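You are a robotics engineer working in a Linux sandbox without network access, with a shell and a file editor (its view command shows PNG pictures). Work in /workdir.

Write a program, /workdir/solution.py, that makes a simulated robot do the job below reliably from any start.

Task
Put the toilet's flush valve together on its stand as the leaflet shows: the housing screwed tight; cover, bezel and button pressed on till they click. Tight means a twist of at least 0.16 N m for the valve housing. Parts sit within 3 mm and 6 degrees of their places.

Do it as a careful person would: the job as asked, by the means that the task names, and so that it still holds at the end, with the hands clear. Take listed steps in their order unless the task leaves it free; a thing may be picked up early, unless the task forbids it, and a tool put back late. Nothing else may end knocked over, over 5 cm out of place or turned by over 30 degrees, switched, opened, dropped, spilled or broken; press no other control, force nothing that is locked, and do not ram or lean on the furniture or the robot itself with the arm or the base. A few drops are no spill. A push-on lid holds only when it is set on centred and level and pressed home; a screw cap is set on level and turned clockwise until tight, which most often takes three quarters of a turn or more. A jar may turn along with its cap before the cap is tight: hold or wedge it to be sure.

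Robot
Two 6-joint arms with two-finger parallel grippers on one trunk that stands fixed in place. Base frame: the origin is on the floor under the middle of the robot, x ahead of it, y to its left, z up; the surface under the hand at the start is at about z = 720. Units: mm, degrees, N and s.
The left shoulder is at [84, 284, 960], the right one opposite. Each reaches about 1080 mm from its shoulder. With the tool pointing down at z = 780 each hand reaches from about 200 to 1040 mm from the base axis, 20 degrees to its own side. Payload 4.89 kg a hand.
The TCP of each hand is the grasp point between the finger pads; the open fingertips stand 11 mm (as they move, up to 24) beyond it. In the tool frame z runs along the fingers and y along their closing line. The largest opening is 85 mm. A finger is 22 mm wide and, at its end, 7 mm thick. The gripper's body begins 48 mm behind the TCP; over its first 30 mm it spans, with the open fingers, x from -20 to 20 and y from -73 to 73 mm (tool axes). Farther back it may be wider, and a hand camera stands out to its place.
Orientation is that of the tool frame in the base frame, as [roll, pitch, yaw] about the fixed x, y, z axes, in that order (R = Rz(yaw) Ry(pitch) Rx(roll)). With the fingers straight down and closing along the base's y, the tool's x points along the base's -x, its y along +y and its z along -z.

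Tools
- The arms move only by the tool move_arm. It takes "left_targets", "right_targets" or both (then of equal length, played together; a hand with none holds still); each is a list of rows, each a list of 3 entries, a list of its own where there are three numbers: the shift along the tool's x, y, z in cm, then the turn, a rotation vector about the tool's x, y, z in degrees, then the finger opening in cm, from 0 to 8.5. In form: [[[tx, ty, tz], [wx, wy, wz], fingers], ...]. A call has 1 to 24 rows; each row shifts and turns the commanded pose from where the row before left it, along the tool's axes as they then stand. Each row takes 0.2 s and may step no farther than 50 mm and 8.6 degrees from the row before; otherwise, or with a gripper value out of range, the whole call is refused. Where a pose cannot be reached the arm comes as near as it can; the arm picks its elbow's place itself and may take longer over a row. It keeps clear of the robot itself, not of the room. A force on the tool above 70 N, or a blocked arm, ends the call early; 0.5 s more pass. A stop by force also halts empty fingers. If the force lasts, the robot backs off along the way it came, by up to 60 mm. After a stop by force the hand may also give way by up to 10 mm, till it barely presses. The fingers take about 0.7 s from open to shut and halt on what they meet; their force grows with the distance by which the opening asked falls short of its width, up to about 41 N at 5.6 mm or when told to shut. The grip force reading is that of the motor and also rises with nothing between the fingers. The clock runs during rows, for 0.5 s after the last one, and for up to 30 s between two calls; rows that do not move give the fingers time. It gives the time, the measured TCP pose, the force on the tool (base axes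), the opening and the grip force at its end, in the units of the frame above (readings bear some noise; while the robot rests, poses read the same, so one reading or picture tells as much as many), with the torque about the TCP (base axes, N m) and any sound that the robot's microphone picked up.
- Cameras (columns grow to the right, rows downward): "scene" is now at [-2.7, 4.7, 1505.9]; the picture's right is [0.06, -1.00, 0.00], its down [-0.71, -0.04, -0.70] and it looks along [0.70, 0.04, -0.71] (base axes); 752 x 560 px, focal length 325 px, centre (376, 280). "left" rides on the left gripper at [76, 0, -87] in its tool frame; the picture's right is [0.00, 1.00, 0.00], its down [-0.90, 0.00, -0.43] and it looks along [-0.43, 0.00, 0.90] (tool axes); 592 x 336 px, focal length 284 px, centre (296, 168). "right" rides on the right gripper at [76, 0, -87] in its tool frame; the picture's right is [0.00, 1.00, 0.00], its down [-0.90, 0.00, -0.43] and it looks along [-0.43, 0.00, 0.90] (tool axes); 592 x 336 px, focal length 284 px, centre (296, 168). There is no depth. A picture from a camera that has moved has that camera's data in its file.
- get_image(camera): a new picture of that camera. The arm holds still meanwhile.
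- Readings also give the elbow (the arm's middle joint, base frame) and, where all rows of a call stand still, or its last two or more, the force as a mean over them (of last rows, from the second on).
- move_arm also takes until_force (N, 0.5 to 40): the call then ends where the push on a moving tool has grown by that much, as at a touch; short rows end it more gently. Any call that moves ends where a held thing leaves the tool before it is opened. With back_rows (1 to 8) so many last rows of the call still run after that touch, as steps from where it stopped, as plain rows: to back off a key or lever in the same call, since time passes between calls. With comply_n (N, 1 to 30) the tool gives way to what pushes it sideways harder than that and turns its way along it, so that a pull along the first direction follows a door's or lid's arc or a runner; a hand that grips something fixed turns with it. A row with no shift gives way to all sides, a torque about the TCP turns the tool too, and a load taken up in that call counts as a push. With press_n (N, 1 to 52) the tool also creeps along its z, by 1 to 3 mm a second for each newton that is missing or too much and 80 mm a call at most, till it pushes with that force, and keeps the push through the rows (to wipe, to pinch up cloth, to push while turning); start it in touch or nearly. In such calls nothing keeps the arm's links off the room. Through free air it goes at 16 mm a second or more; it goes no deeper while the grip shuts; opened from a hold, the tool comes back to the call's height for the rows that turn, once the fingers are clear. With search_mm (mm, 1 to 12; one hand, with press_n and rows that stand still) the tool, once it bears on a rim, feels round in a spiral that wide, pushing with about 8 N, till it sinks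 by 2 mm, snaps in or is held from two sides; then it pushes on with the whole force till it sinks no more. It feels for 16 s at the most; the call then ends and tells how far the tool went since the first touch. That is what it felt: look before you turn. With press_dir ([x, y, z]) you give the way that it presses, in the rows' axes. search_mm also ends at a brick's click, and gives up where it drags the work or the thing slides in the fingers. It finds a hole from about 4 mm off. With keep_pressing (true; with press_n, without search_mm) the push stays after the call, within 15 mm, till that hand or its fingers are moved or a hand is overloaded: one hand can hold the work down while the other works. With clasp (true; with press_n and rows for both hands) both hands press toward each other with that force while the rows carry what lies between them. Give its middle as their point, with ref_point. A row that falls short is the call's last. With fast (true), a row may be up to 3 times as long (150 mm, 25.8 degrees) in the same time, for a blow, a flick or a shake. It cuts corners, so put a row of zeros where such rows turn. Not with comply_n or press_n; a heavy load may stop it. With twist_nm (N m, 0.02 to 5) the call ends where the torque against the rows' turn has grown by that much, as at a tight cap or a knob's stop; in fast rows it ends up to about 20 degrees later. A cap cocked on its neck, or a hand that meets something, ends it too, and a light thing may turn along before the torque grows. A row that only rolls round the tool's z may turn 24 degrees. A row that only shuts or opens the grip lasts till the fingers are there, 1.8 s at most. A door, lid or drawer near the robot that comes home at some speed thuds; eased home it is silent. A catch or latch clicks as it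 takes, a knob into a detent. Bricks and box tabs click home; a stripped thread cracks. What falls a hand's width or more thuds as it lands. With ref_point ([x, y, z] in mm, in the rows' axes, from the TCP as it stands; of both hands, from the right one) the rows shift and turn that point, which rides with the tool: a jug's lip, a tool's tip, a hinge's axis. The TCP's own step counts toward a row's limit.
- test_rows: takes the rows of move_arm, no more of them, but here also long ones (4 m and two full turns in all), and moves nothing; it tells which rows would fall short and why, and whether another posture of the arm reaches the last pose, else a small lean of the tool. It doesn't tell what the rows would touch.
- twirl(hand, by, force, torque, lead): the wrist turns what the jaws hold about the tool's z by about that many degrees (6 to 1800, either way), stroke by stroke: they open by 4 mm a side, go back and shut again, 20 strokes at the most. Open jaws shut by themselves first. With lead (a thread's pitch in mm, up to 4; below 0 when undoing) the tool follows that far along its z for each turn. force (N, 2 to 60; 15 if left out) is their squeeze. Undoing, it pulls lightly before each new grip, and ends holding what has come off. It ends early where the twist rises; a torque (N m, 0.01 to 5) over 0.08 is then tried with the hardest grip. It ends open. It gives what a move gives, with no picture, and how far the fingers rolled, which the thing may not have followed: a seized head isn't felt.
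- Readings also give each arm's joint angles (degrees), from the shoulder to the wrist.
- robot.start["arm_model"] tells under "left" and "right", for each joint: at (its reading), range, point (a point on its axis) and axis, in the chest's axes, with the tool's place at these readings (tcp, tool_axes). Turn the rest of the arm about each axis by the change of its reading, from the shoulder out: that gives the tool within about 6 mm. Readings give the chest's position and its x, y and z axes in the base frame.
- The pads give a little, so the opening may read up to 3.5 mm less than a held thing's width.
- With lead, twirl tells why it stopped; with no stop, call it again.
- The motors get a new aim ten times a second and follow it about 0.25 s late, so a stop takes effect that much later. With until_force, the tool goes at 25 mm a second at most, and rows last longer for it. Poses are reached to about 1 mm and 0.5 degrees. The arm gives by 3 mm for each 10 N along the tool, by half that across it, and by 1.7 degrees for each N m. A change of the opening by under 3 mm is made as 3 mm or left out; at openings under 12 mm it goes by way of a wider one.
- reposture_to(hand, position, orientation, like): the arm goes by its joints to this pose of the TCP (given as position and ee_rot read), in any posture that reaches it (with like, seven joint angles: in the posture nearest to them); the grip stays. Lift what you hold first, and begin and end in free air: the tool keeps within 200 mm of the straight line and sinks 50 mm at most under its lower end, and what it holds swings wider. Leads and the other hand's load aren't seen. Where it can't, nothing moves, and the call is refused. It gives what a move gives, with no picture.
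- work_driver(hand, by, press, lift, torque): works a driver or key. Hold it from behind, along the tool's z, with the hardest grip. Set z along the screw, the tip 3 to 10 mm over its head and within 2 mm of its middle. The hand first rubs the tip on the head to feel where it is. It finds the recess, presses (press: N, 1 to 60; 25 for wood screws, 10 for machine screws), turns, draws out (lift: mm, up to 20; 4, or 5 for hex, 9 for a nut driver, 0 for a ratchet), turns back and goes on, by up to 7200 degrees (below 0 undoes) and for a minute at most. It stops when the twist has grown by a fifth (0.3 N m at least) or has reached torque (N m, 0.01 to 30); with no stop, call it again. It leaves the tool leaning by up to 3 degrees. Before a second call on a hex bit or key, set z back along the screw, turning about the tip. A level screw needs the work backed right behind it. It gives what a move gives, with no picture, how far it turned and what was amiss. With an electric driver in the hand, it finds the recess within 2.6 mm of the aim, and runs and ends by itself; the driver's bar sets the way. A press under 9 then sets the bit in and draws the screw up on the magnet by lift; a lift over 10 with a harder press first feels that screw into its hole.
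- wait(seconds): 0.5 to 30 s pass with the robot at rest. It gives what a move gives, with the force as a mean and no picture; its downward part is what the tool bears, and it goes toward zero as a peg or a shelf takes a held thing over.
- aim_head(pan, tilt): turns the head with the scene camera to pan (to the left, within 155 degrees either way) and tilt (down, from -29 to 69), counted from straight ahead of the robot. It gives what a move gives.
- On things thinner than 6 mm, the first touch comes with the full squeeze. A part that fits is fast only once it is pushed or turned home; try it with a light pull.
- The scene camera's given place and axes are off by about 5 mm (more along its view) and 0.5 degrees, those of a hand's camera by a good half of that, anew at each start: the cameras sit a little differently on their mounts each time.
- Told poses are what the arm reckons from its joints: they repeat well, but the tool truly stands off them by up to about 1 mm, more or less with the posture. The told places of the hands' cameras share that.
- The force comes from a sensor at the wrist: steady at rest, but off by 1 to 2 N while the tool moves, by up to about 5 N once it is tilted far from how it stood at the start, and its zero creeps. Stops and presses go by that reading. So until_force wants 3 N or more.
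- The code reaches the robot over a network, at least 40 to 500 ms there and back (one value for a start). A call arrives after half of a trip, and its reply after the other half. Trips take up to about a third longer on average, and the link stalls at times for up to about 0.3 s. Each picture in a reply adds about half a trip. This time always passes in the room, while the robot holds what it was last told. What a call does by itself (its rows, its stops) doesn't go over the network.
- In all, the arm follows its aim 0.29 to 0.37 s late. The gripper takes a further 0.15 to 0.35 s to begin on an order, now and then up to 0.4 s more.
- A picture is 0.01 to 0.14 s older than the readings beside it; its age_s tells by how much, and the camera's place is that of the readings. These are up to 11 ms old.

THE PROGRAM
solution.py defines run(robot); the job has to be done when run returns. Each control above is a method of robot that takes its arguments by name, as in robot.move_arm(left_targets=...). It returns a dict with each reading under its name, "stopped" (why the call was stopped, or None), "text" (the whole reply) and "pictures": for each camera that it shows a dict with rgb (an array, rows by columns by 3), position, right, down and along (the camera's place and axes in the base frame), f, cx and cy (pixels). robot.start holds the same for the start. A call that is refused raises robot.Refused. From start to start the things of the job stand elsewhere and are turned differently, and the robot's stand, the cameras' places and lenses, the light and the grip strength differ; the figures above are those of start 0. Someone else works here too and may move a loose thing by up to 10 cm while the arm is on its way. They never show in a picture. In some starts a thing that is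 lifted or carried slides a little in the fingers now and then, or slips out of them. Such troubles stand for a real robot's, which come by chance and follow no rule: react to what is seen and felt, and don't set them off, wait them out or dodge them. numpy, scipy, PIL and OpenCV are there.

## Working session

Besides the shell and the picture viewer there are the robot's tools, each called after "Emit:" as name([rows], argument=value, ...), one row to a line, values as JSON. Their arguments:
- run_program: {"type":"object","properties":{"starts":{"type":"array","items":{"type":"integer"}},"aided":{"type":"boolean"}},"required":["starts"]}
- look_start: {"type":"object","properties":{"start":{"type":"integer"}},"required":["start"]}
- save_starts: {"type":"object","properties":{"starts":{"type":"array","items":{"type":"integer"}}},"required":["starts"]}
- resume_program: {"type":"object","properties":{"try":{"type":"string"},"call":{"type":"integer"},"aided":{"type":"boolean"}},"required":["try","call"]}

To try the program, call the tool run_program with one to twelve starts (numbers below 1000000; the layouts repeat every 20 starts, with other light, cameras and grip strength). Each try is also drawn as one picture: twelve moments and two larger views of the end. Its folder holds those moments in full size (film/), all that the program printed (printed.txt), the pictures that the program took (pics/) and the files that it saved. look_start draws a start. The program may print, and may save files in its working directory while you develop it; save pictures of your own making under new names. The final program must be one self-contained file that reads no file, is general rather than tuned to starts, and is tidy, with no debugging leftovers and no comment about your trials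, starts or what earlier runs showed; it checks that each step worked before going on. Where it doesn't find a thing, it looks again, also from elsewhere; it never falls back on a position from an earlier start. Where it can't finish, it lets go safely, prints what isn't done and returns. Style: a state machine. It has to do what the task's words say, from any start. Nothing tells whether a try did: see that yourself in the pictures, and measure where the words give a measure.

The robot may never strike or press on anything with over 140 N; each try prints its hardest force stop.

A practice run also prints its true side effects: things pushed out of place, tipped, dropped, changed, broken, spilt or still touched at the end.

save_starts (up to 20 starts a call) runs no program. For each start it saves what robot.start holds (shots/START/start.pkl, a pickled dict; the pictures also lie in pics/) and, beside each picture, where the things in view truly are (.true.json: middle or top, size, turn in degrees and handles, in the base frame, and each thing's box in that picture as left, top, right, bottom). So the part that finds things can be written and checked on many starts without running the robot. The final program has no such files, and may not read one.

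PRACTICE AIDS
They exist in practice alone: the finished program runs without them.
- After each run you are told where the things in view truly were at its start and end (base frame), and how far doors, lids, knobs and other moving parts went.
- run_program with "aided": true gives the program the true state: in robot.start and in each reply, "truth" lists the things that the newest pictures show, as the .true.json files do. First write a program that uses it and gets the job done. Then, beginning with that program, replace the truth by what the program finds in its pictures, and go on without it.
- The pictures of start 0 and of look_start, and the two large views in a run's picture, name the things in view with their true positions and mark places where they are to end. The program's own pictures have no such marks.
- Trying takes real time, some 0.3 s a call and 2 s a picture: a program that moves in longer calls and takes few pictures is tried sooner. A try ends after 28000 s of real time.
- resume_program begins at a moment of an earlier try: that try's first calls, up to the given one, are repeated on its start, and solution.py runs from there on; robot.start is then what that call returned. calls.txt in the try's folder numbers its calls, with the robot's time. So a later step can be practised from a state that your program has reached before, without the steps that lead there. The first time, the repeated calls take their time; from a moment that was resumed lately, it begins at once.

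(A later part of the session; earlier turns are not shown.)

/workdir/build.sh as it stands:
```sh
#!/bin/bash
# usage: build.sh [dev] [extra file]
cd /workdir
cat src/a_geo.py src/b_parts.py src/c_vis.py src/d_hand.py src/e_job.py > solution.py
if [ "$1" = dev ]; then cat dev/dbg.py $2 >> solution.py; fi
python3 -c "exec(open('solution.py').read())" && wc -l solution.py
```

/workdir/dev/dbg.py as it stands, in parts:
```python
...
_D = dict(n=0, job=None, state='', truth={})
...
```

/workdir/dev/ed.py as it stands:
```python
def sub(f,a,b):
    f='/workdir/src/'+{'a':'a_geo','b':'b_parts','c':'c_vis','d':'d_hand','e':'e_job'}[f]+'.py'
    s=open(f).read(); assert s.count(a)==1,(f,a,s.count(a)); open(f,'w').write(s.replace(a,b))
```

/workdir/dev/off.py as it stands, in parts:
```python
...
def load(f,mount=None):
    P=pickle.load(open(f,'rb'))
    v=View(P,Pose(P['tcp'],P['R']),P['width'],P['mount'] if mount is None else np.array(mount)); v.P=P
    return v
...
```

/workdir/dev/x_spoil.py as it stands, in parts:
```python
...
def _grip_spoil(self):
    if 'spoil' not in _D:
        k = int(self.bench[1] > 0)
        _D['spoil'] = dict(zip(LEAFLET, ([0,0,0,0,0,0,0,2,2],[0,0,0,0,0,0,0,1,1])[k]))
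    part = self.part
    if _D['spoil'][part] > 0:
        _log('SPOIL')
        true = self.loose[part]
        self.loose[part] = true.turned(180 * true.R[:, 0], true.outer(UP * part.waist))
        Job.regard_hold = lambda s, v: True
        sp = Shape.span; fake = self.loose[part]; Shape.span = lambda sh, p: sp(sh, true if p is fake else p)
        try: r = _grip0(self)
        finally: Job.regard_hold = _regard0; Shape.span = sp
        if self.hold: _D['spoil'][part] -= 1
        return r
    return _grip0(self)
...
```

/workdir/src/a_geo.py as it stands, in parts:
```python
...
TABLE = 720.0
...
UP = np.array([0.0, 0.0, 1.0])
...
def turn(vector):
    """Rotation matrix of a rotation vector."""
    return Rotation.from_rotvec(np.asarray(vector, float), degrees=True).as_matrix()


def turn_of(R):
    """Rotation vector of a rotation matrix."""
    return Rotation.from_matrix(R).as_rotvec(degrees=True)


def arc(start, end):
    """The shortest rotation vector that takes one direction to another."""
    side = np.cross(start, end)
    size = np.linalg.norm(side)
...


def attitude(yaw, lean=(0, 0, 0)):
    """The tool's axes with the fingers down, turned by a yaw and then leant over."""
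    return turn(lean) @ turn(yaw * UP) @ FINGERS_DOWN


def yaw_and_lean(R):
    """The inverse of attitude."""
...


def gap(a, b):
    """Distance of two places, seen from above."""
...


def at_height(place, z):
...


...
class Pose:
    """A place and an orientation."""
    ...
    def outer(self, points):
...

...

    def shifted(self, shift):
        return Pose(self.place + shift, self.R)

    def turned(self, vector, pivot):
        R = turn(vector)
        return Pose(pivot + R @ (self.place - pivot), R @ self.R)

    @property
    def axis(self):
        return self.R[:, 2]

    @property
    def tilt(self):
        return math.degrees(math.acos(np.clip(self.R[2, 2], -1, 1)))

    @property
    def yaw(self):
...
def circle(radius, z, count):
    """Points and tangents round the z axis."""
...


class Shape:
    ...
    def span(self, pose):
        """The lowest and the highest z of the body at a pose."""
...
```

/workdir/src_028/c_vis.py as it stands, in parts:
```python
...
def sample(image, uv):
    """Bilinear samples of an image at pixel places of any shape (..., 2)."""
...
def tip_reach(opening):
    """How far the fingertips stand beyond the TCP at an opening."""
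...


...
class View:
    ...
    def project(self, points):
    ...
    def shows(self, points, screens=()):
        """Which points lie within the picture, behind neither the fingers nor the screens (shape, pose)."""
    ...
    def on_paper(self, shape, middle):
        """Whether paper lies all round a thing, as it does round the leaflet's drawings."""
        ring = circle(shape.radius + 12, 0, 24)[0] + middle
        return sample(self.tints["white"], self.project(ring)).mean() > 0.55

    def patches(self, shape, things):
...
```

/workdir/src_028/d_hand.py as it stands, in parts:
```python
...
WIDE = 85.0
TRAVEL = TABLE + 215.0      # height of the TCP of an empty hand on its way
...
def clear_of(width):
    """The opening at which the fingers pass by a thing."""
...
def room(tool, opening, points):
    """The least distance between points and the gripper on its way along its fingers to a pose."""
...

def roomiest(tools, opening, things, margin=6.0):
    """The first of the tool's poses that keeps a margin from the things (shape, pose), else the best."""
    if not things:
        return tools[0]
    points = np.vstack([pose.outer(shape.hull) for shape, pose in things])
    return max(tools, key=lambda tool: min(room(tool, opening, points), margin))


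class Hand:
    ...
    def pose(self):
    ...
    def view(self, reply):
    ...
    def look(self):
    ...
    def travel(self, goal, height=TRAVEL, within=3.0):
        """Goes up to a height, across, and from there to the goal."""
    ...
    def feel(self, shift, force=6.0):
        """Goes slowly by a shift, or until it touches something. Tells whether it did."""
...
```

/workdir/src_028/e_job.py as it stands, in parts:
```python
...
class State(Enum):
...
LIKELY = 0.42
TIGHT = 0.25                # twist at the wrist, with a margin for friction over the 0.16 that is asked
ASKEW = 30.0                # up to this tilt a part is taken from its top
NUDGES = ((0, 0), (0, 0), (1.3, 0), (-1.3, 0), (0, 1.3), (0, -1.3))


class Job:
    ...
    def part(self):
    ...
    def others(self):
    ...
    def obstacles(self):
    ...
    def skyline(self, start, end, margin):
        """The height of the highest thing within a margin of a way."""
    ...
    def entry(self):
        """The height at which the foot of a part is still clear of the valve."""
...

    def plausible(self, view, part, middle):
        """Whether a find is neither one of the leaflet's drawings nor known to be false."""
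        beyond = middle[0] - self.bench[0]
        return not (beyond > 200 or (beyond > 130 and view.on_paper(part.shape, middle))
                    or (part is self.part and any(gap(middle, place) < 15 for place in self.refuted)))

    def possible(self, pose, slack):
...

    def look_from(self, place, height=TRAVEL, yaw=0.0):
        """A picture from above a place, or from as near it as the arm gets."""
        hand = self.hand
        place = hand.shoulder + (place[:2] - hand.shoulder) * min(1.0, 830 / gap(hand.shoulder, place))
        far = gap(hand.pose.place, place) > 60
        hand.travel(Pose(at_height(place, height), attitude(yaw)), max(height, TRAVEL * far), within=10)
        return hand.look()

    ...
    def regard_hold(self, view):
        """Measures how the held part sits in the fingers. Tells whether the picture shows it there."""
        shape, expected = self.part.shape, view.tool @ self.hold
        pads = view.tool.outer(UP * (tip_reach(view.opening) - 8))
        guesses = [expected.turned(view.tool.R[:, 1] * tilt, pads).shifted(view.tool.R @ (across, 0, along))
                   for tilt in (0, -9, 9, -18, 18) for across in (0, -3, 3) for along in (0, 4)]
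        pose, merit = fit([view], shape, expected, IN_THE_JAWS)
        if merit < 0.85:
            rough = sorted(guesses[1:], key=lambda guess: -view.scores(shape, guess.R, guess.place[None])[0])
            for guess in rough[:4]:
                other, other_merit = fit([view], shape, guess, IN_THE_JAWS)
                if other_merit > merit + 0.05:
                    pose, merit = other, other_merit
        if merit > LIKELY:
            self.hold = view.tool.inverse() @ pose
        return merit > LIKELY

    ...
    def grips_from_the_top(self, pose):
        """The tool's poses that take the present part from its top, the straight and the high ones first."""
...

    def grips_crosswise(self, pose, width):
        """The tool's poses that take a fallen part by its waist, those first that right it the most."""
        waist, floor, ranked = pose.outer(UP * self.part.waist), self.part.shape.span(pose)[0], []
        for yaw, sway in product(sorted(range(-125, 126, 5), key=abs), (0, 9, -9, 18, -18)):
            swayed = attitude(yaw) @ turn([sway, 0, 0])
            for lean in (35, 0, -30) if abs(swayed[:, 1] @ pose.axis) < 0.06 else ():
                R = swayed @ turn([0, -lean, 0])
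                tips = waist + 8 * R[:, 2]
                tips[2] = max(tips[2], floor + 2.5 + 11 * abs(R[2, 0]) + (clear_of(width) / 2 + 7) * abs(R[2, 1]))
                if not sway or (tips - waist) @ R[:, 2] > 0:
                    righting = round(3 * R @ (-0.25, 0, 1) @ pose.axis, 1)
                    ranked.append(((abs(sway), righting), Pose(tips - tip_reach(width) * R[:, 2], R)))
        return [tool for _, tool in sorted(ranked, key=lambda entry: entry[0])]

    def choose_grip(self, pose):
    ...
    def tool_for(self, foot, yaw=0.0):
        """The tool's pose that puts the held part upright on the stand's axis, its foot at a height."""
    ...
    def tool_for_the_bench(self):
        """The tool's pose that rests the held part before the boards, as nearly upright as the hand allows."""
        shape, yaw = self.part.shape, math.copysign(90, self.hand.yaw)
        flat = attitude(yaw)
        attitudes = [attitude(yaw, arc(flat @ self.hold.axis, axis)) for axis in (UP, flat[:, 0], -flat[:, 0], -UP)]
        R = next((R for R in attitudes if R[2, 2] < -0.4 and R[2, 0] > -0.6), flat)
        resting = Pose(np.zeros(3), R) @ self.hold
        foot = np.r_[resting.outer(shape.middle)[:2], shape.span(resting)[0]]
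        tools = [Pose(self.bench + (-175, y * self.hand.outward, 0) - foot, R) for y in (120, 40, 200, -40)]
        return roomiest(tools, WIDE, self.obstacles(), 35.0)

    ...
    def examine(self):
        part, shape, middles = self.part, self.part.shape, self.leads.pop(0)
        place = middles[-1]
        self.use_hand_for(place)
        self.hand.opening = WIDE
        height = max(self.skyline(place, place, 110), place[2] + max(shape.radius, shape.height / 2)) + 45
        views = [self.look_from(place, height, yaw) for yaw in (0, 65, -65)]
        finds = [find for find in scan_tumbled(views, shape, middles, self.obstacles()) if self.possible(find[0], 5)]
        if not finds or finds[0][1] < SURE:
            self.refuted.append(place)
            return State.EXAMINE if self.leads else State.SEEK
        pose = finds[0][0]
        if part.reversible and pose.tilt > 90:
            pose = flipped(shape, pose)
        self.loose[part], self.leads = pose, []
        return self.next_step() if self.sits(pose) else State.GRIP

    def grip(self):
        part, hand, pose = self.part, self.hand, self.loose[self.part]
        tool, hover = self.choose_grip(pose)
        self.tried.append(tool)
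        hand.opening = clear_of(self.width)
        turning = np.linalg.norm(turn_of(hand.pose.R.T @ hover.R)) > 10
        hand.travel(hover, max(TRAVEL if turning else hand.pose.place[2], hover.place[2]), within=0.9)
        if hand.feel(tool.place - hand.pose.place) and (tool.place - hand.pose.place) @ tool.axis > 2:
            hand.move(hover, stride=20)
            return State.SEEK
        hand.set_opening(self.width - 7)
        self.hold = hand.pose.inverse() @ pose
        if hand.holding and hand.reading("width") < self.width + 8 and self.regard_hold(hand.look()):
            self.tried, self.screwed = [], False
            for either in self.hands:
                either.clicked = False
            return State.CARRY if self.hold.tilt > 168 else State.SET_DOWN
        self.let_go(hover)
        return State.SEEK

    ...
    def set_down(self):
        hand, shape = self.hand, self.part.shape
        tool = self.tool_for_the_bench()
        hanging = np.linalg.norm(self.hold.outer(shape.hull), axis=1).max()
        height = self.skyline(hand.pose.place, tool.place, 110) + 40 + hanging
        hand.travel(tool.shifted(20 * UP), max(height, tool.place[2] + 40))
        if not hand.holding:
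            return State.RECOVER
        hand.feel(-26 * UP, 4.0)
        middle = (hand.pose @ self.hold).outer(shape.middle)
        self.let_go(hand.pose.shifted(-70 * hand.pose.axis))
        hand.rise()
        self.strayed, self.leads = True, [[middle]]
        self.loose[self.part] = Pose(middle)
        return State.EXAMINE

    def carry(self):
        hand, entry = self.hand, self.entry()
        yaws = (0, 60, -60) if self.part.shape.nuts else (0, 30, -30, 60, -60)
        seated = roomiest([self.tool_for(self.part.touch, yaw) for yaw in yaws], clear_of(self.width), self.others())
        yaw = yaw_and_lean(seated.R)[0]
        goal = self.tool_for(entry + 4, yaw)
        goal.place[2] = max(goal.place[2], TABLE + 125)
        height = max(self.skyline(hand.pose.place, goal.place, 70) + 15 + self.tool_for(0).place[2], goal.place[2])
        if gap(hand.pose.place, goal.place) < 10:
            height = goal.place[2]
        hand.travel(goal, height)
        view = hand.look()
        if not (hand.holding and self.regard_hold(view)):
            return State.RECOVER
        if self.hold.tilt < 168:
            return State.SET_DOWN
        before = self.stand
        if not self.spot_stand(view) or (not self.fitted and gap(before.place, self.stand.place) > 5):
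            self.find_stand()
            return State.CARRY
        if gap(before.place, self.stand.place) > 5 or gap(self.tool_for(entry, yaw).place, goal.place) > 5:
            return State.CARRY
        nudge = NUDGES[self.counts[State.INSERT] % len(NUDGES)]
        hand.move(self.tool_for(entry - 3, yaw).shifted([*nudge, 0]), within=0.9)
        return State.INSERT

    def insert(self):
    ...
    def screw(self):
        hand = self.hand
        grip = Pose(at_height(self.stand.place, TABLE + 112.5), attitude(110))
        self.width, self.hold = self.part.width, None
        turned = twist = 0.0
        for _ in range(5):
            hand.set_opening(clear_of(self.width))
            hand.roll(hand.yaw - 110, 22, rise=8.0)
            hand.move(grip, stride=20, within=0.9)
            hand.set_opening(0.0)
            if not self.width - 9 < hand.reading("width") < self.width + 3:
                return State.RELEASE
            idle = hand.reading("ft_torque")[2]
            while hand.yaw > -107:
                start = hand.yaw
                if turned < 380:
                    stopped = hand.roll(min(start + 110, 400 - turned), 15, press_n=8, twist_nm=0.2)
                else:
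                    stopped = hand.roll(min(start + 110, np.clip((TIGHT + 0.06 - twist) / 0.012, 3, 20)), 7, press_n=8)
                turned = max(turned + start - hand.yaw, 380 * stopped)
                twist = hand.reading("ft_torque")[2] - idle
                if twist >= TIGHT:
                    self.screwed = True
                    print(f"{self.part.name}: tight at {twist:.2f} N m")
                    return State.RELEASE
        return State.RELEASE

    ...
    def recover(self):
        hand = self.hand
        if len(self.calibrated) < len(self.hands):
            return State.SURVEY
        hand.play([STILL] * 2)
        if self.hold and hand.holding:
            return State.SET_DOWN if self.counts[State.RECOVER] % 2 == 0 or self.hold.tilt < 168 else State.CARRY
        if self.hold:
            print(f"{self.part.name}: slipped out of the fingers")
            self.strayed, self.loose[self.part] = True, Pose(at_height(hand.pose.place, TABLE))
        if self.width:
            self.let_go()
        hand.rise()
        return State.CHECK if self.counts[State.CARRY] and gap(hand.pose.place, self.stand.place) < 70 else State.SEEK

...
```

```bash
cd /workdir; export OMP_NUM_THREADS=1 OPENBLAS_NUM_THREADS=1
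python3 - <<'E'
import sys; sys.path.insert(0,'dev')
from ed import sub
sub('c','''        """Whether paper lies all round a thing, as it does round the leaflet's drawings."""
        ring = circle(shape.radius + 12, 0, 24)[0] + middle
        return sample(self.tints["white"], self.project(ring)).mean() > 0.55
''','''        """Whether paper shows in place of the bench beside a thing, as it does beside the leaflet's drawings."""
        aside = np.outer(shape.radius + np.arange(15, 76, 5), (0, 1, 0))
        sides = at_height(middle, TABLE) + np.stack([aside, -aside])
        seen = self.shows(sides)
        paper = (sample(self.tints["grey"], self.project(sides)) * seen).sum(1)
        return (paper > 0.4 * np.maximum(seen.sum(1), 4)).any()
''')
sub('d','''def roomiest(tools, opening, things, margin=6.0):
    """The first of the tool's poses that keeps a margin from the things (shape, pose), else the best."""
    if not things:
        return tools[0]
    points = np.vstack([pose.outer(shape.hull) for shape, pose in things])
    return max(tools, key=lambda tool: min(room(tool, opening, points), margin))
''','''def hulls(things):
    """Points all over things (shape, pose)."""
    return [pose.outer(shape.hull) for shape, pose in things]


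def wall_behind(points):
    """Points on a wall that touches the given ones from behind and leans back as the leaflet does."""
    y, z = (grid.ravel() for grid in np.meshgrid(np.arange(-120, 121, 12), np.arange(0, 260, 12)))
    return np.c_[points[:, 0].max() + 0.3 * z, points[:, 1].mean() + y, TABLE + z]


def roomiest(tools, opening, clouds, margin=6.0):
    """The first of the tool's poses that keeps a margin from clouds of points, else the best."""
    if not clouds:
        return tools[0]
    points = np.vstack(clouds)
    return max(tools, key=lambda tool: min(room(tool, opening, points), margin))
''')
sub('e','''        beyond = middle[0] - self.bench[0]
        return not (beyond > 200 or (beyond > 130 and view.on_paper(part.shape, middle))
                    or (part is self.part and any(gap(middle, place) < 15 for place in self.refuted)))
''','''        beyond, aside = middle[:2] - self.bench[:2]
        too_far = beyond > (232 if abs(aside) < 340 else 290)
        refuted = part is self.part and any(gap(middle, place) < 15 for place in self.refuted)
        return not (too_far or refuted or (self.by_the_leaflet(middle) and view.on_paper(part.shape, middle)))
''')
sub('e','''    def plausible(self, view, part, middle):''','''    def by_the_leaflet(self, place):
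        return place[0] - self.bench[0] > 150

    def plausible(self, view, part, middle):''')
sub('e','''    def look_from(self, place, height=TRAVEL, yaw=0.0):''','''    def look_from(self, place, height=TRAVEL, yaw=0.0, lean=0.0):''')
sub('e','''        hand.travel(Pose(at_height(place, height), attitude(yaw)), max(height, TRAVEL * far), within=10)
''','''        hand.travel(Pose(at_height(place, height), attitude(yaw, (0, -lean, 0))), max(height, TRAVEL * far), within=10)
''')
sub('e','''        views = [self.look_from(place, height, yaw) for yaw in (0, 65, -65)]
''','''        lean = 25 * self.by_the_leaflet(place)
        back = (height - place[2]) * math.tan(math.radians(lean))
        views = [self.look_from(place - (back, 0, 0), height, yaw, lean) for yaw in (0, 65, -65)]
''')
sub('e','''    def grips_crosswise(self, pose, width):
        """The tool's poses that take a fallen part by its waist, those first that right it the most."""
        waist, floor, ranked = pose.outer(UP * self.part.waist), self.part.shape.span(pose)[0], []
        for yaw, sway in product(sorted(range(-125, 126, 5), key=abs), (0, 9, -9, 18, -18)):
            swayed = attitude(yaw) @ turn([sway, 0, 0])
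            for lean in (35, 0, -30) if abs(swayed[:, 1] @ pose.axis) < 0.06 else ():
                R = swayed @ turn([0, -lean, 0])
                tips = waist + 8 * R[:, 2]
                tips[2] = max(tips[2], floor + 2.5 + 11 * abs(R[2, 0]) + (clear_of(width) / 2 + 7) * abs(R[2, 1]))
                if not sway or (tips - waist) @ R[:, 2] > 0:
                    righting = round(3 * R @ (-0.25, 0, 1) @ pose.axis, 1)
                    ranked.append(((abs(sway), righting), Pose(tips - tip_reach(width) * R[:, 2], R)))
        return [tool for _, tool in sorted(ranked, key=lambda entry: entry[0])]
''','''    def grips_crosswise(self, pose):
        """The tool's poses that take a fallen part by its waist, those first that right it the most."""
        waist, floor, ranked = pose.outer(UP * self.part.waist), self.part.shape.span(pose)[0], []
        for yaw, sway in product(sorted(range(-125, 126, 5), key=abs), (0, 9, -9, 18, -18)):
            swayed = attitude(yaw) @ turn([sway, 0, 0])
            for lean in (35, 0, -30) if abs(swayed[:, 1] @ pose.axis) < 0.06 else ():
                R = swayed @ turn([0, -lean, 0])
                tips = waist + 8 * R[:, 2]
                tips[2] = max(tips[2], floor + 2.5 + 11 * abs(R[2, 0]) + (clear_of(self.width) / 2 + 7) * abs(R[2, 1]))
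                if not sway or (tips - waist) @ R[:, 2] > 0:
                    righting = round(3 * R @ (-0.25, 0, 1) @ pose.axis, 1)
                    ranked.append(((abs(sway), righting), Pose(tips - tip_reach(self.width) * R[:, 2], R)))
        return [tool for _, tool in sorted(ranked, key=lambda entry: entry[0])]

    def grips_endwise(self, pose):
        """The tool's poses that take a fallen part by its two ends, a little over its axis."""
        line = pose.axis * np.sign(pose.axis[1])
        yaw = math.degrees(math.atan2(-line[0], line[1]))
        square = attitude(yaw, arc(attitude(yaw)[:, 1], line))
        middle = pose.outer(self.part.shape.middle)
        return [Pose(middle - (5 + tip_reach(self.width)) * R[:, 2], R)
                for R in (square @ turn([0, -lean, 0]) for lean in (0, 15, 30))]
''')
sub('e','''        part = self.part
        fallen = pose.tilt > (2 * ASKEW if part.off_centre else ASKEW)
        self.width = 2 * part.shape.radius if fallen and part.off_centre else part.width
        tools = self.grips_crosswise(pose, self.width) if fallen else self.grips_from_the_top(pose)
        untried = [tool for tool in tools if not any(
            gap(tool.place, other.place) < 20 and np.linalg.norm(turn_of(tool.R.T @ other.R)) < 28 for other in self.tried)]
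        opening = clear_of(self.width)
        tool = roomiest(untried or tools, opening, self.obstacles())
        top = max(self.skyline(pose.place, pose.place, 62), part.shape.span(pose)[1]) + 12 + 50 * abs(tool.R[2, 1])
''','''        part, shape = self.part, self.part.shape
        walls = [wall_behind(pose.outer(shape.hull))] if self.by_the_leaflet(pose.outer(shape.middle)) else []
        if pose.tilt < (2 * ASKEW if part.off_centre else ASKEW):
            self.width, grips = part.width, self.grips_from_the_top
        elif walls and abs(pose.axis[1]) > 0.7 and clear_of(shape.height) < WIDE:
            self.width, grips = shape.height, self.grips_endwise
        else:
            self.width, grips = 2 * shape.radius if part.off_centre else part.width, self.grips_crosswise
        tools, opening = grips(pose), clear_of(self.width)
        untried = [tool for tool in tools if not any(tool.resembles(other) for other in self.tried)]
        tool = roomiest(untried or tools, opening, hulls(self.obstacles()) + walls)
        top = max(self.skyline(pose.place, pose.place, 62), shape.span(pose)[1]) + 12 + 50 * abs(tool.R[2, 1])
''')
sub('a','''    @property
    def axis(self):''','''    def resembles(self, other):
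        return gap(self.place, other.place) < 20 and np.linalg.norm(turn_of(self.R.T @ other.R)) < 28

    @property
    def axis(self):''')
sub('e','''        R = next((R for R in attitudes if R[2, 2] < -0.4 and R[2, 0] > -0.6), flat)
''','''        R = next((R for R in attitudes if R[2, 2] < -0.4 and R[2, 0] > -0.6 and R[:, 1] @ flat[:, 1] > 0.4), flat)
''')
sub('e','return roomiest(tools, WIDE, self.obstacles(), 35.0)','return roomiest(tools, WIDE, hulls(self.obstacles()), 35.0)')
sub('e','''        seated = roomiest([self.tool_for(self.part.touch, yaw) for yaw in yaws], clear_of(self.width), self.others())
        yaw = yaw_and_lean(seated.R)[0]
''','''        seated = [self.tool_for(self.part.touch, yaw) for yaw in yaws]
        yaw = yaw_and_lean(roomiest(seated, clear_of(self.width), hulls(self.others())).R)[0]
''')
# a part that has slid a long way; safer set-down
sub('e','for tilt in (0, -9, 9, -18, 18) for across in (0, -3, 3) for along in (0, 4)]','''for tilt, across, along in product((0, -9, 9, -18, 18), (0, -3, 3), slides)]''')
sub('e','''        guesses = [expected.turned(view.tool.R[:, 1] * tilt, pads)''','''        slides = np.arange(0, max(shape.height / 3, 5), 4)
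        guesses = [expected.turned(view.tool.R[:, 1] * tilt, pads)''')
sub('e','''        hand.travel(tool.shifted(20 * UP), max(height, tool.place[2] + 40))
        if not hand.holding:
            return State.RECOVER
        hand.feel(-26 * UP, 4.0)
''','''        hand.travel(tool.shifted(40 * UP), max(height, tool.place[2] + 40))
        if not hand.holding:
            return State.RECOVER
        hand.feel(-46 * UP, 4.0)
''')
sub('e','''        if not (hand.holding and self.regard_hold(view)):
            return State.RECOVER
        if self.hold.tilt < 168:
            return State.SET_DOWN
''','''        if not hand.holding:
            return State.RECOVER
        if not self.regard_hold(view) or self.hold.tilt < SQUARE:
            return State.SET_DOWN
''')
sub('e','return State.CARRY if self.hold.tilt > 168 else State.SET_DOWN','return State.CARRY if self.hold.tilt > SQUARE else State.SET_DOWN')
sub('e','''            return State.SET_DOWN if self.counts[State.RECOVER] % 2 == 0 or self.hold.tilt < 168 else State.CARRY
''','''            well_held = self.regard_hold(hand.look()) and self.hold.tilt > SQUARE
            return State.CARRY if well_held and self.counts[State.RECOVER] % 2 else State.SET_DOWN
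''')
sub('e','''ASKEW = 30.0                # up to this tilt a part is taken from its top
''','''ASKEW = 30.0                # up to this tilt a part is taken from its top
SQUARE = 168.0              # from this angle between its axis and the fingers on, it is held well enough
''')
sub('e','TIGHT = 0.25 ','TIGHT = 0.26 ')
sub('e','np.clip((TIGHT + 0.06 - twist) / 0.012, 3, 20)','np.clip((TIGHT + 0.02 - twist) / 0.014, 3, 20)')
E
./build.sh; grep -n "def roomiest\|roomiest(" src/*.py | cut -c1-150; cat dev/x_spoil.py
```

```text
1311 solution.py
src/d_hand.py:40:def roomiest(tools, opening, clouds, margin=6.0):
src/e_job.py:271:        tool = roomiest(untried or tools, opening, hulls(self.obstacles()) + walls)
src/e_job.py:291:        return roomiest(tools, WIDE, hulls(self.obstacles()), 35.0)
src/e_job.py:446:        yaw = yaw_and_lean(roomiest(seated, clear_of(self.width), hulls(self.others())).R)[0]

_grip0 = Job.grip; _regard0 = Job.regard_hold
def _grip_spoil(self):
    if 'spoil' not in _D:
        k = int(self.bench[1] > 0)
        _D['spoil'] = dict(zip(LEAFLET, ([0,0,0,0,0,0,0,2,2],[0,0,0,0,0,0,0,1,1])[k]))
    part = self.part
    if _D['spoil'][part] > 0:
        _log('SPOIL')
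        true = self.loose[part]
        self.loose[part] = true.turned(180 * true.R[:, 0], true.outer(UP * part.waist))
        Job.regard_hold = lambda s, v: True
        sp = Shape.span; fake = self.loose[part]; Shape.span = lambda sh, p: sp(sh, true if p is fake else p)
        try: r = _grip0(self)
        finally: Job.regard_hold = _regard0; Shape.span = sp
        if self.hold: _D['spoil'][part] -= 1
        return r
    return _grip0(self)
Job.grip = _grip_spoil
```

```bash
cd /workdir; export OMP_NUM_THREADS=1 OPENBLAS_NUM_THREADS=1
for s in 24 29 16; do echo "== $s"; grep -h "mount" runs/028_start$s/log.txt | cut -c1-120; done
grep -A6 "DROP valve seat" runs/028_start24/log.txt | cut -c1-60; grep -n " 8[01]\.[0-9] s" runs/028_start24/calls.txt
grep -A7 "DROP valve housing" runs/028_start29/log.txt | cut -c1-60; grep -A5 "DROP flush button" runs/028_start16/log.txt | cut -c1-60; grep " 892\.[0-9] s" runs/028_start16/calls.txt
python3 - <<'E'
import json,numpy as np,cv2
J=json.load(open('start0/pics/000_scene.json')); print({k:J[k] for k in J if k!='rgb'})
im=cv2.imread('runs/028_start24/film/'+sorted(__import__('os').listdir('runs/028_start24/film'))[0]); print(im.shape)
im=cv2.imread('shots/11/pics/000_scene.png'); J=json.load(open('shots/11/pics/000_scene.json')); print(J)
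cv2.imwrite('pics/m.jpg',cv2.resize(im[140:290,290:470],None,fx=5,fy=5,interpolation=cv2.INTER_CUBIC))
E
```

```text
== 24
      mount [-0.497, -2.654, -0.165, -0.086, 0.113, 0.009] [685.36 -30.72 720.  ] tilt 0.0 yaw 0.1
      mount [-0.715, 0.95, -4.41, -0.158, 0.038, -0.025] [685.1  -29.02 720.  ] tilt 0.0 yaw -0.1
== 29
      mount [-1.248, 4.985, -3.412, -0.325, 0.2, 0.154] [665.38 119.39 720.  ] tilt 0.0 yaw 1.6
      mount [3.256, -2.618, 0.645, 0.021, 0.004, -0.216] [664.   120.15 720.  ] tilt 0.0 yaw 1.7
== 16
      mount [-2.656, -1.359, -4.274, 0.013, -0.016, 0.026] [634.82 -79.19 720.  ] tilt 0.0 yaw -0.1
      mount [-1.996, -0.101, 3.406, 0.007, 0.011, -0.059] [635.15 -80.44 720.  ] tilt 0.0 yaw -0.1
DROP valve seat mid 2 8
     76.1 l n3 w51  -> [702.6   5.1 844.8] yaw -0.2 lean [0.
RECOVER valve seat
     77.4 l n2 w51  -> [702.6   5.1 844.8] yaw -0.2 lean [0.
     79.2 l n2 w78  -> [702.6   5.1 844.8] yaw -0.2 lean [0.
     81.1 l n5 w78  -> [702.3   5.3 934.8] yaw -0.2 lean [0.
CHECK valve seat
32:32 81.1 s move_arm
DROP valve housing mid 5 12
    382.1 r n3 w51  -> [701.2  37.2 953.8] yaw -0.1 lean [-0
RECOVER valve housing
    383.4 r n2 w51  -> [701.2  37.2 953.8] yaw -0.1 lean [-0
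    385.1 r n2 w78  -> [701.2  37.2 953.8] yaw -0.1 lean [-0
    386.4 r n2 w78  -> [701.2  37.2 953.8] yaw -0.1 lean [-0
SEEK valve housing
    390.0 r n13 w78  -> [ 519.  -460.1  957.9] yaw 0.0 lean 
DROP flush button over 8 10
    888.5 r n3 w33  -> [634.7 -79.5 938.4] yaw -0.0 lean [ 0
RECOVER flush button
    889.8 r n2 w33  -> [634.7 -79.5 938.4] yaw -0.0 lean [ 0
    891.6 r n2 w60  -> [634.7 -79.5 938.4] yaw -0.0 lean [ 0
    892.9 r n2 w60  -> [634.7 -79.6 938.4] yaw 0.0 lean [-0.
367 892.9 s move_arm
{'position': [-2.7, 4.7, 1505.9], 'right': [0.0563, -0.9984, 0.0], 'down': [-0.7115, -0.0401, -0.7015], 'along': [0.7004, 0.0395, -0.7126], 'f': 324.6, 'cx': 376.0, 'cy': 280.0, 'age_s': 0.031}
(400, 640, 3)
{'position': [205.3, -219.6, 1926.4], 'right': [0.6123, -0.7907, 0.0], 'down': [-0.5873, -0.4548, -0.6695], 'along': [0.5293, 0.4099, -0.7428], 'f': 515.4, 'cx': 376.0, 'cy': 280.0, 'age_s': 0.094}
```

View /workdir/pics/m.jpg

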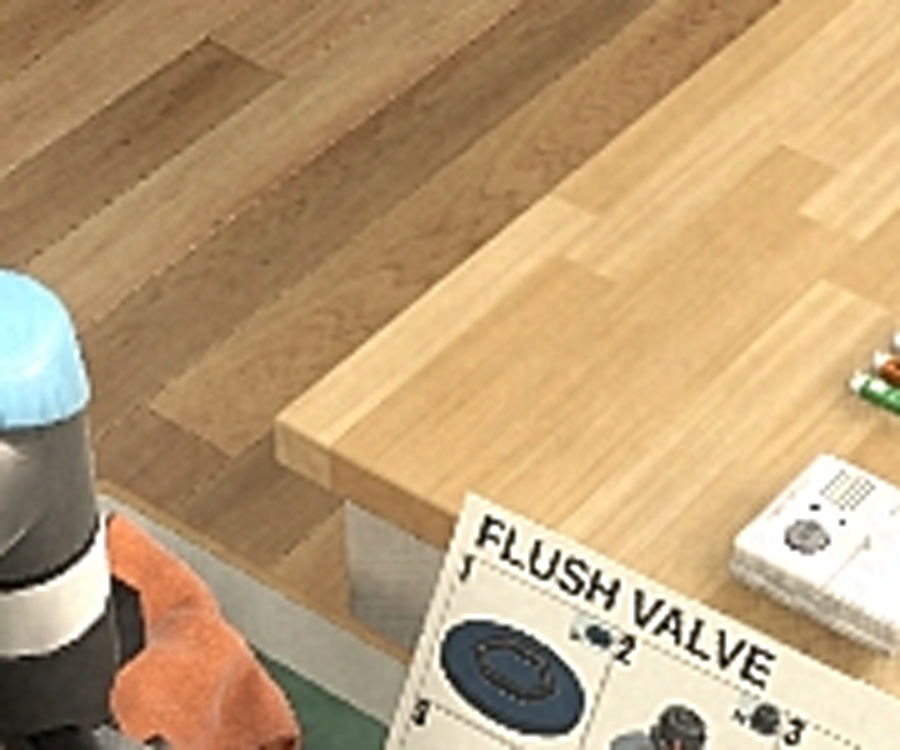

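```bash
cd /workdir; export OMP_NUM_THREADS=1 OPENBLAS_NUM_THREADS=1
python3 - <<'E'
import json,numpy as np,glob
J=json.load(open('shots/11/pics/000_scene.json')); T=json.load(open('shots/11/pics/000_scene.true.json')); T=T['things'] if isinstance(T,dict) else T
L=[t for t in T if 'leaflet' in t['name']][0]
r=np.array(J['along'])+np.array(J['right'])*(383.4-376)/J['f']+np.array(J['down'])*(238.4-280)/J['f']
p=np.array(J['position']); q=p+r*(985-p[2])/r[2]; print(q,L['centre'],q-L['centre'])
E
grep " 386\.[0-9] s" runs/028_start29/calls.txt
python3 - <<'E'
import sys; sys.path.insert(0,'dev')
from ed import sub
sub('d','''    y, z = (grid.ravel() for grid in np.meshgrid(np.arange(-120, 121, 12), np.arange(0, 260, 12)))
    return np.c_[points[:, 0].max() + 0.3 * z, points[:, 1].mean() + y, TABLE + z]
''','''    y, z = (grid.ravel() for grid in np.meshgrid(np.arange(-120, 121, 12), np.arange(TABLE, TABLE + 270, 12)))
    return np.c_[(points @ (1, 0, -0.35)).max() + 0.35 * z, points[:, 1].mean() + y, z]
''')
E
cat > dev/x_resume.py <<'E'

_KNOWN = {(702, 5): (0, [685.1, -29.5], [-0.497, -2.654, -0.165, -0.086, 0.113, 0.009], [-0.715, 0.95, -4.41, -0.158, 0.038, -0.025]),
          (701, 37): (3, [665, 120], [-1.248, 4.985, -3.412, -0.325, 0.2, 0.154], [3.256, -2.618, 0.645, 0.021, 0.004, -0.216]),
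          (635, -80): (8, [635, -80], [-2.656, -1.359, -4.274, 0.013, -0.016, 0.026], [-1.996, -0.101, 3.406, 0.007, 0.011, -0.059])}
def _survey(self):
    _D['job'] = self
    for key, (n, st, r, l) in _KNOWN.items():
        for h in self.hands:
            if gap(h.pose.place, key) < 4:
                self.fitted = n; self.stand = Pose(at_height(st, TABLE)); self.bench = self.stand.place; self.hand = h
                self.hands[0].mount, self.hands[1].mount = np.array(r), np.array(l); self.calibrated = list(self.hands)
                self.strayed, self.loose[self.part] = True, Pose(at_height(h.pose.place, TABLE)); self.counts[State.CARRY] = 1
                return State.CHECK if n == 8 else State.SEEK
Job.survey = _survey
E
./build.sh dev dev/x_resume.py
```

```text
[1005.55414467  375.30803446  985.        ] [959.0, 162.0, 853.0] [ 46.55414467 213.30803446 132.        ]
151 386.4 s move_arm
1390 solution.py
```

```bash
cd /workdir; sed -i 's/(1, 0, -0.35)).max() + 0.35 \* z/(1, 0, -0.5)).max() + 0.5 * z/' src/d_hand.py; ./build.sh dev dev/x_resume.py
```

```text
1390 solution.py
```

Emit:
resume_program(try="028_start24", call=32, aided=true)

```text
start 24: the program ran to its end; ended at 642 s after 250 calls; force stops 0; side effects: none; picture: runs/030_start24/film.png
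truly, at the start (base frame, mm): valve stand middle [685.0, -30.0, 732.0], turned -90.0 degrees; valve seat middle [775.0, 140.0, 752.0], turned -90.0 degrees; rubber seal middle [670.0, 140.0, 739.0], turned -90.0 degrees; valve piston middle [787.0, -190.0, 787.0], turned -90.0 degrees; valve float middle [775.0, 240.0, 744.0], turned -90.0 degrees; spacer ring middle [670.0, 240.0, 735.0], turned -90.0 degrees; valve housing middle [789.0, -314.0, 758.0], turned -90.0 degrees; valve cover middle [661.0, -314.0, 744.0], turned -90.0 degrees; button bezel middle [661.0, -186.0, 742.0], turned -90.0 degrees; flush button middle [725.0, -246.0, 738.0], turned -90.0 degrees; seal board middle [725.0, 190.0, 728.0], turned -90.0 degrees; housing board middle [725.0, -250.0, 734.0], turned -90.0 degrees; small towel middle [987.0, 435.0, 742.0], its own corners [[957.0, 433.0, 723.0], [871.0, 371.0, 751.0], [918.0, 396.0, 779.0], [1075.0, 563.0, 728.0]], 26% lying open; flush valve leaflet middle [1008.0, -11.0, 853.0], turned -93.0 degrees
truly, at the end (base frame, mm): valve stand middle [685.0, -30.0, 732.0], turned -90.0 degrees; valve seat middle [685.0, -30.0, 757.0], turned -152.0 degrees; valve piston middle [686.0, -30.0, 820.0], turned -97.0 degrees; spacer ring middle [686.0, -30.0, 852.0], turned -89.0 degrees; valve housing middle [685.0, -30.0, 793.0], turned 94.0 degrees; valve cover middle [685.0, -30.0, 831.0], turned -90.0 degrees; button bezel middle [686.0, -30.0, 879.0], turned -90.0 degrees; flush button middle [686.0, -30.0, 892.0], turned -90.0 degrees; housing board middle [725.0, -250.0, 734.0], turned -90.0 degrees; seal board middle [725.0, 190.0, 728.0], turned -90.0 degrees
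truly, parts that move: alarm battery cover turns from 0 (shut) to 105 (open) degrees: -0 at the start, -0 to -0 on the way, -0 at the end
valve seat: fitted
rubber seal: fitted
valve piston: fitted
valve housing: tight at 0.30 N m
valve housing: fitted
valve float: fitted
valve cover: clicked
valve cover: fitted
spacer ring: fitted
button bezel: clicked
button bezel: fitted
flush button: clicked
flush button: fitted
The flush valve is put together.
```

Emit:
resume_program(try="028_start29", call=151, aided=true)

```text
start 29: the program ran to its end; ended at 799 s after 182 calls; force stops 0; side effects: none; picture: runs/031_start29/film.png
truly, at the start (base frame, mm): valve stand middle [666.0, 120.0, 732.0], turned -88.0 degrees; valve seat middle [775.0, 290.0, 752.0], turned -90.0 degrees; rubber seal middle [670.0, 290.0, 739.0], turned -90.0 degrees; valve piston middle [787.0, -40.0, 787.0], turned -90.0 degrees; valve float middle [775.0, 390.0, 744.0], turned -90.0 degrees; spacer ring middle [670.0, 390.0, 735.0], turned -90.0 degrees; valve housing middle [789.0, -164.0, 758.0], turned -90.0 degrees; valve cover middle [661.0, -164.0, 744.0], turned -90.0 degrees; button bezel middle [661.0, -36.0, 742.0], turned -90.0 degrees; flush button middle [725.0, -96.0, 738.0], turned -90.0 degrees; seal board middle [725.0, 340.0, 728.0], turned -90.0 degrees; housing board middle [725.0, -100.0, 734.0], turned -90.0 degrees
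truly, at the end (base frame, mm): valve stand middle [666.0, 120.0, 732.0], turned -88.0 degrees; valve seat middle [666.0, 120.0, 757.0], turned -30.0 degrees; valve piston middle [667.0, 120.0, 820.0], turned -101.0 degrees; spacer ring middle [667.0, 119.0, 852.0], turned -90.0 degrees; valve housing middle [666.0, 120.0, 793.0], turned 21.0 degrees; valve cover middle [666.0, 120.0, 831.0], turned -96.0 degrees; button bezel middle [667.0, 120.0, 879.0], turned -89.0 degrees; flush button middle [667.0, 120.0, 892.0], turned -80.0 degrees; seal board middle [725.0, 340.0, 728.0], turned -90.0 degrees
truly, parts that move: alarm battery cover turns from 0 (shut) to 105 (open) degrees: -0 at the start, -0 to -0 on the way, -0 at the end
valve housing: tight at 0.27 N m
valve housing: fitted
valve float: fitted
valve cover: clicked
valve cover: fitted
spacer ring: fitted
button bezel: clicked
button bezel: fitted
flush button: clicked
flush button: fitted
The flush valve is put together.
```

Emit:
resume_program(try="028_start16", call=367, aided=true)

```text
start 16: the program ran to its end; ended at 1071 s after 75 calls; force stops 0; side effects: none; picture: runs/032_start16/film.png
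truly, at the start (base frame, mm): valve stand middle [635.0, -80.0, 732.0], turned -90.0 degrees; valve seat middle [725.0, 90.0, 752.0], turned -90.0 degrees; rubber seal middle [620.0, 90.0, 739.0], turned -90.0 degrees; valve piston middle [737.0, -240.0, 787.0], turned -90.0 degrees; valve float middle [725.0, 190.0, 744.0], turned -90.0 degrees; spacer ring middle [620.0, 190.0, 735.0], turned -90.0 degrees; valve housing middle [739.0, -364.0, 758.0], turned -90.0 degrees; valve cover middle [611.0, -364.0, 744.0], turned -90.0 degrees; button bezel middle [611.0, -236.0, 742.0], turned -90.0 degrees; flush button middle [675.0, -296.0, 738.0], turned -90.0 degrees; seal board middle [675.0, 140.0, 728.0], turned -90.0 degrees; housing board middle [675.0, -300.0, 734.0], turned -90.0 degrees; small towel middle [937.0, 385.0, 742.0], its own corners [[907.0, 383.0, 723.0], [821.0, 321.0, 751.0], [868.0, 346.0, 779.0], [1025.0, 513.0, 728.0]], 26% lying open
truly, at the end (base frame, mm): valve stand middle [635.0, -79.0, 732.0], turned -92.0 degrees; valve seat middle [636.0, -79.0, 757.0], turned -94.0 degrees; rubber seal middle [635.0, -79.0, 779.0], turned -93.0 degrees; valve float middle [636.0, -79.0, 823.0], turned -90.0 degrees; spacer ring middle [636.0, -79.0, 852.0], turned -89.0 degrees; valve housing middle [636.0, -79.0, 793.0], turned 83.0 degrees; valve cover middle [636.0, -79.0, 831.0], turned -90.0 degrees; button bezel middle [636.0, -79.0, 879.0], turned -1.0 degrees; flush button middle [636.0, -79.0, 892.0], turned 35.0 degrees; housing board middle [675.0, -300.0, 734.0], turned -90.0 degrees; seal board middle [675.0, 140.0, 728.0], turned -90.0 degrees
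flush button: clicked
flush button: fitted
The flush valve is put together.
```

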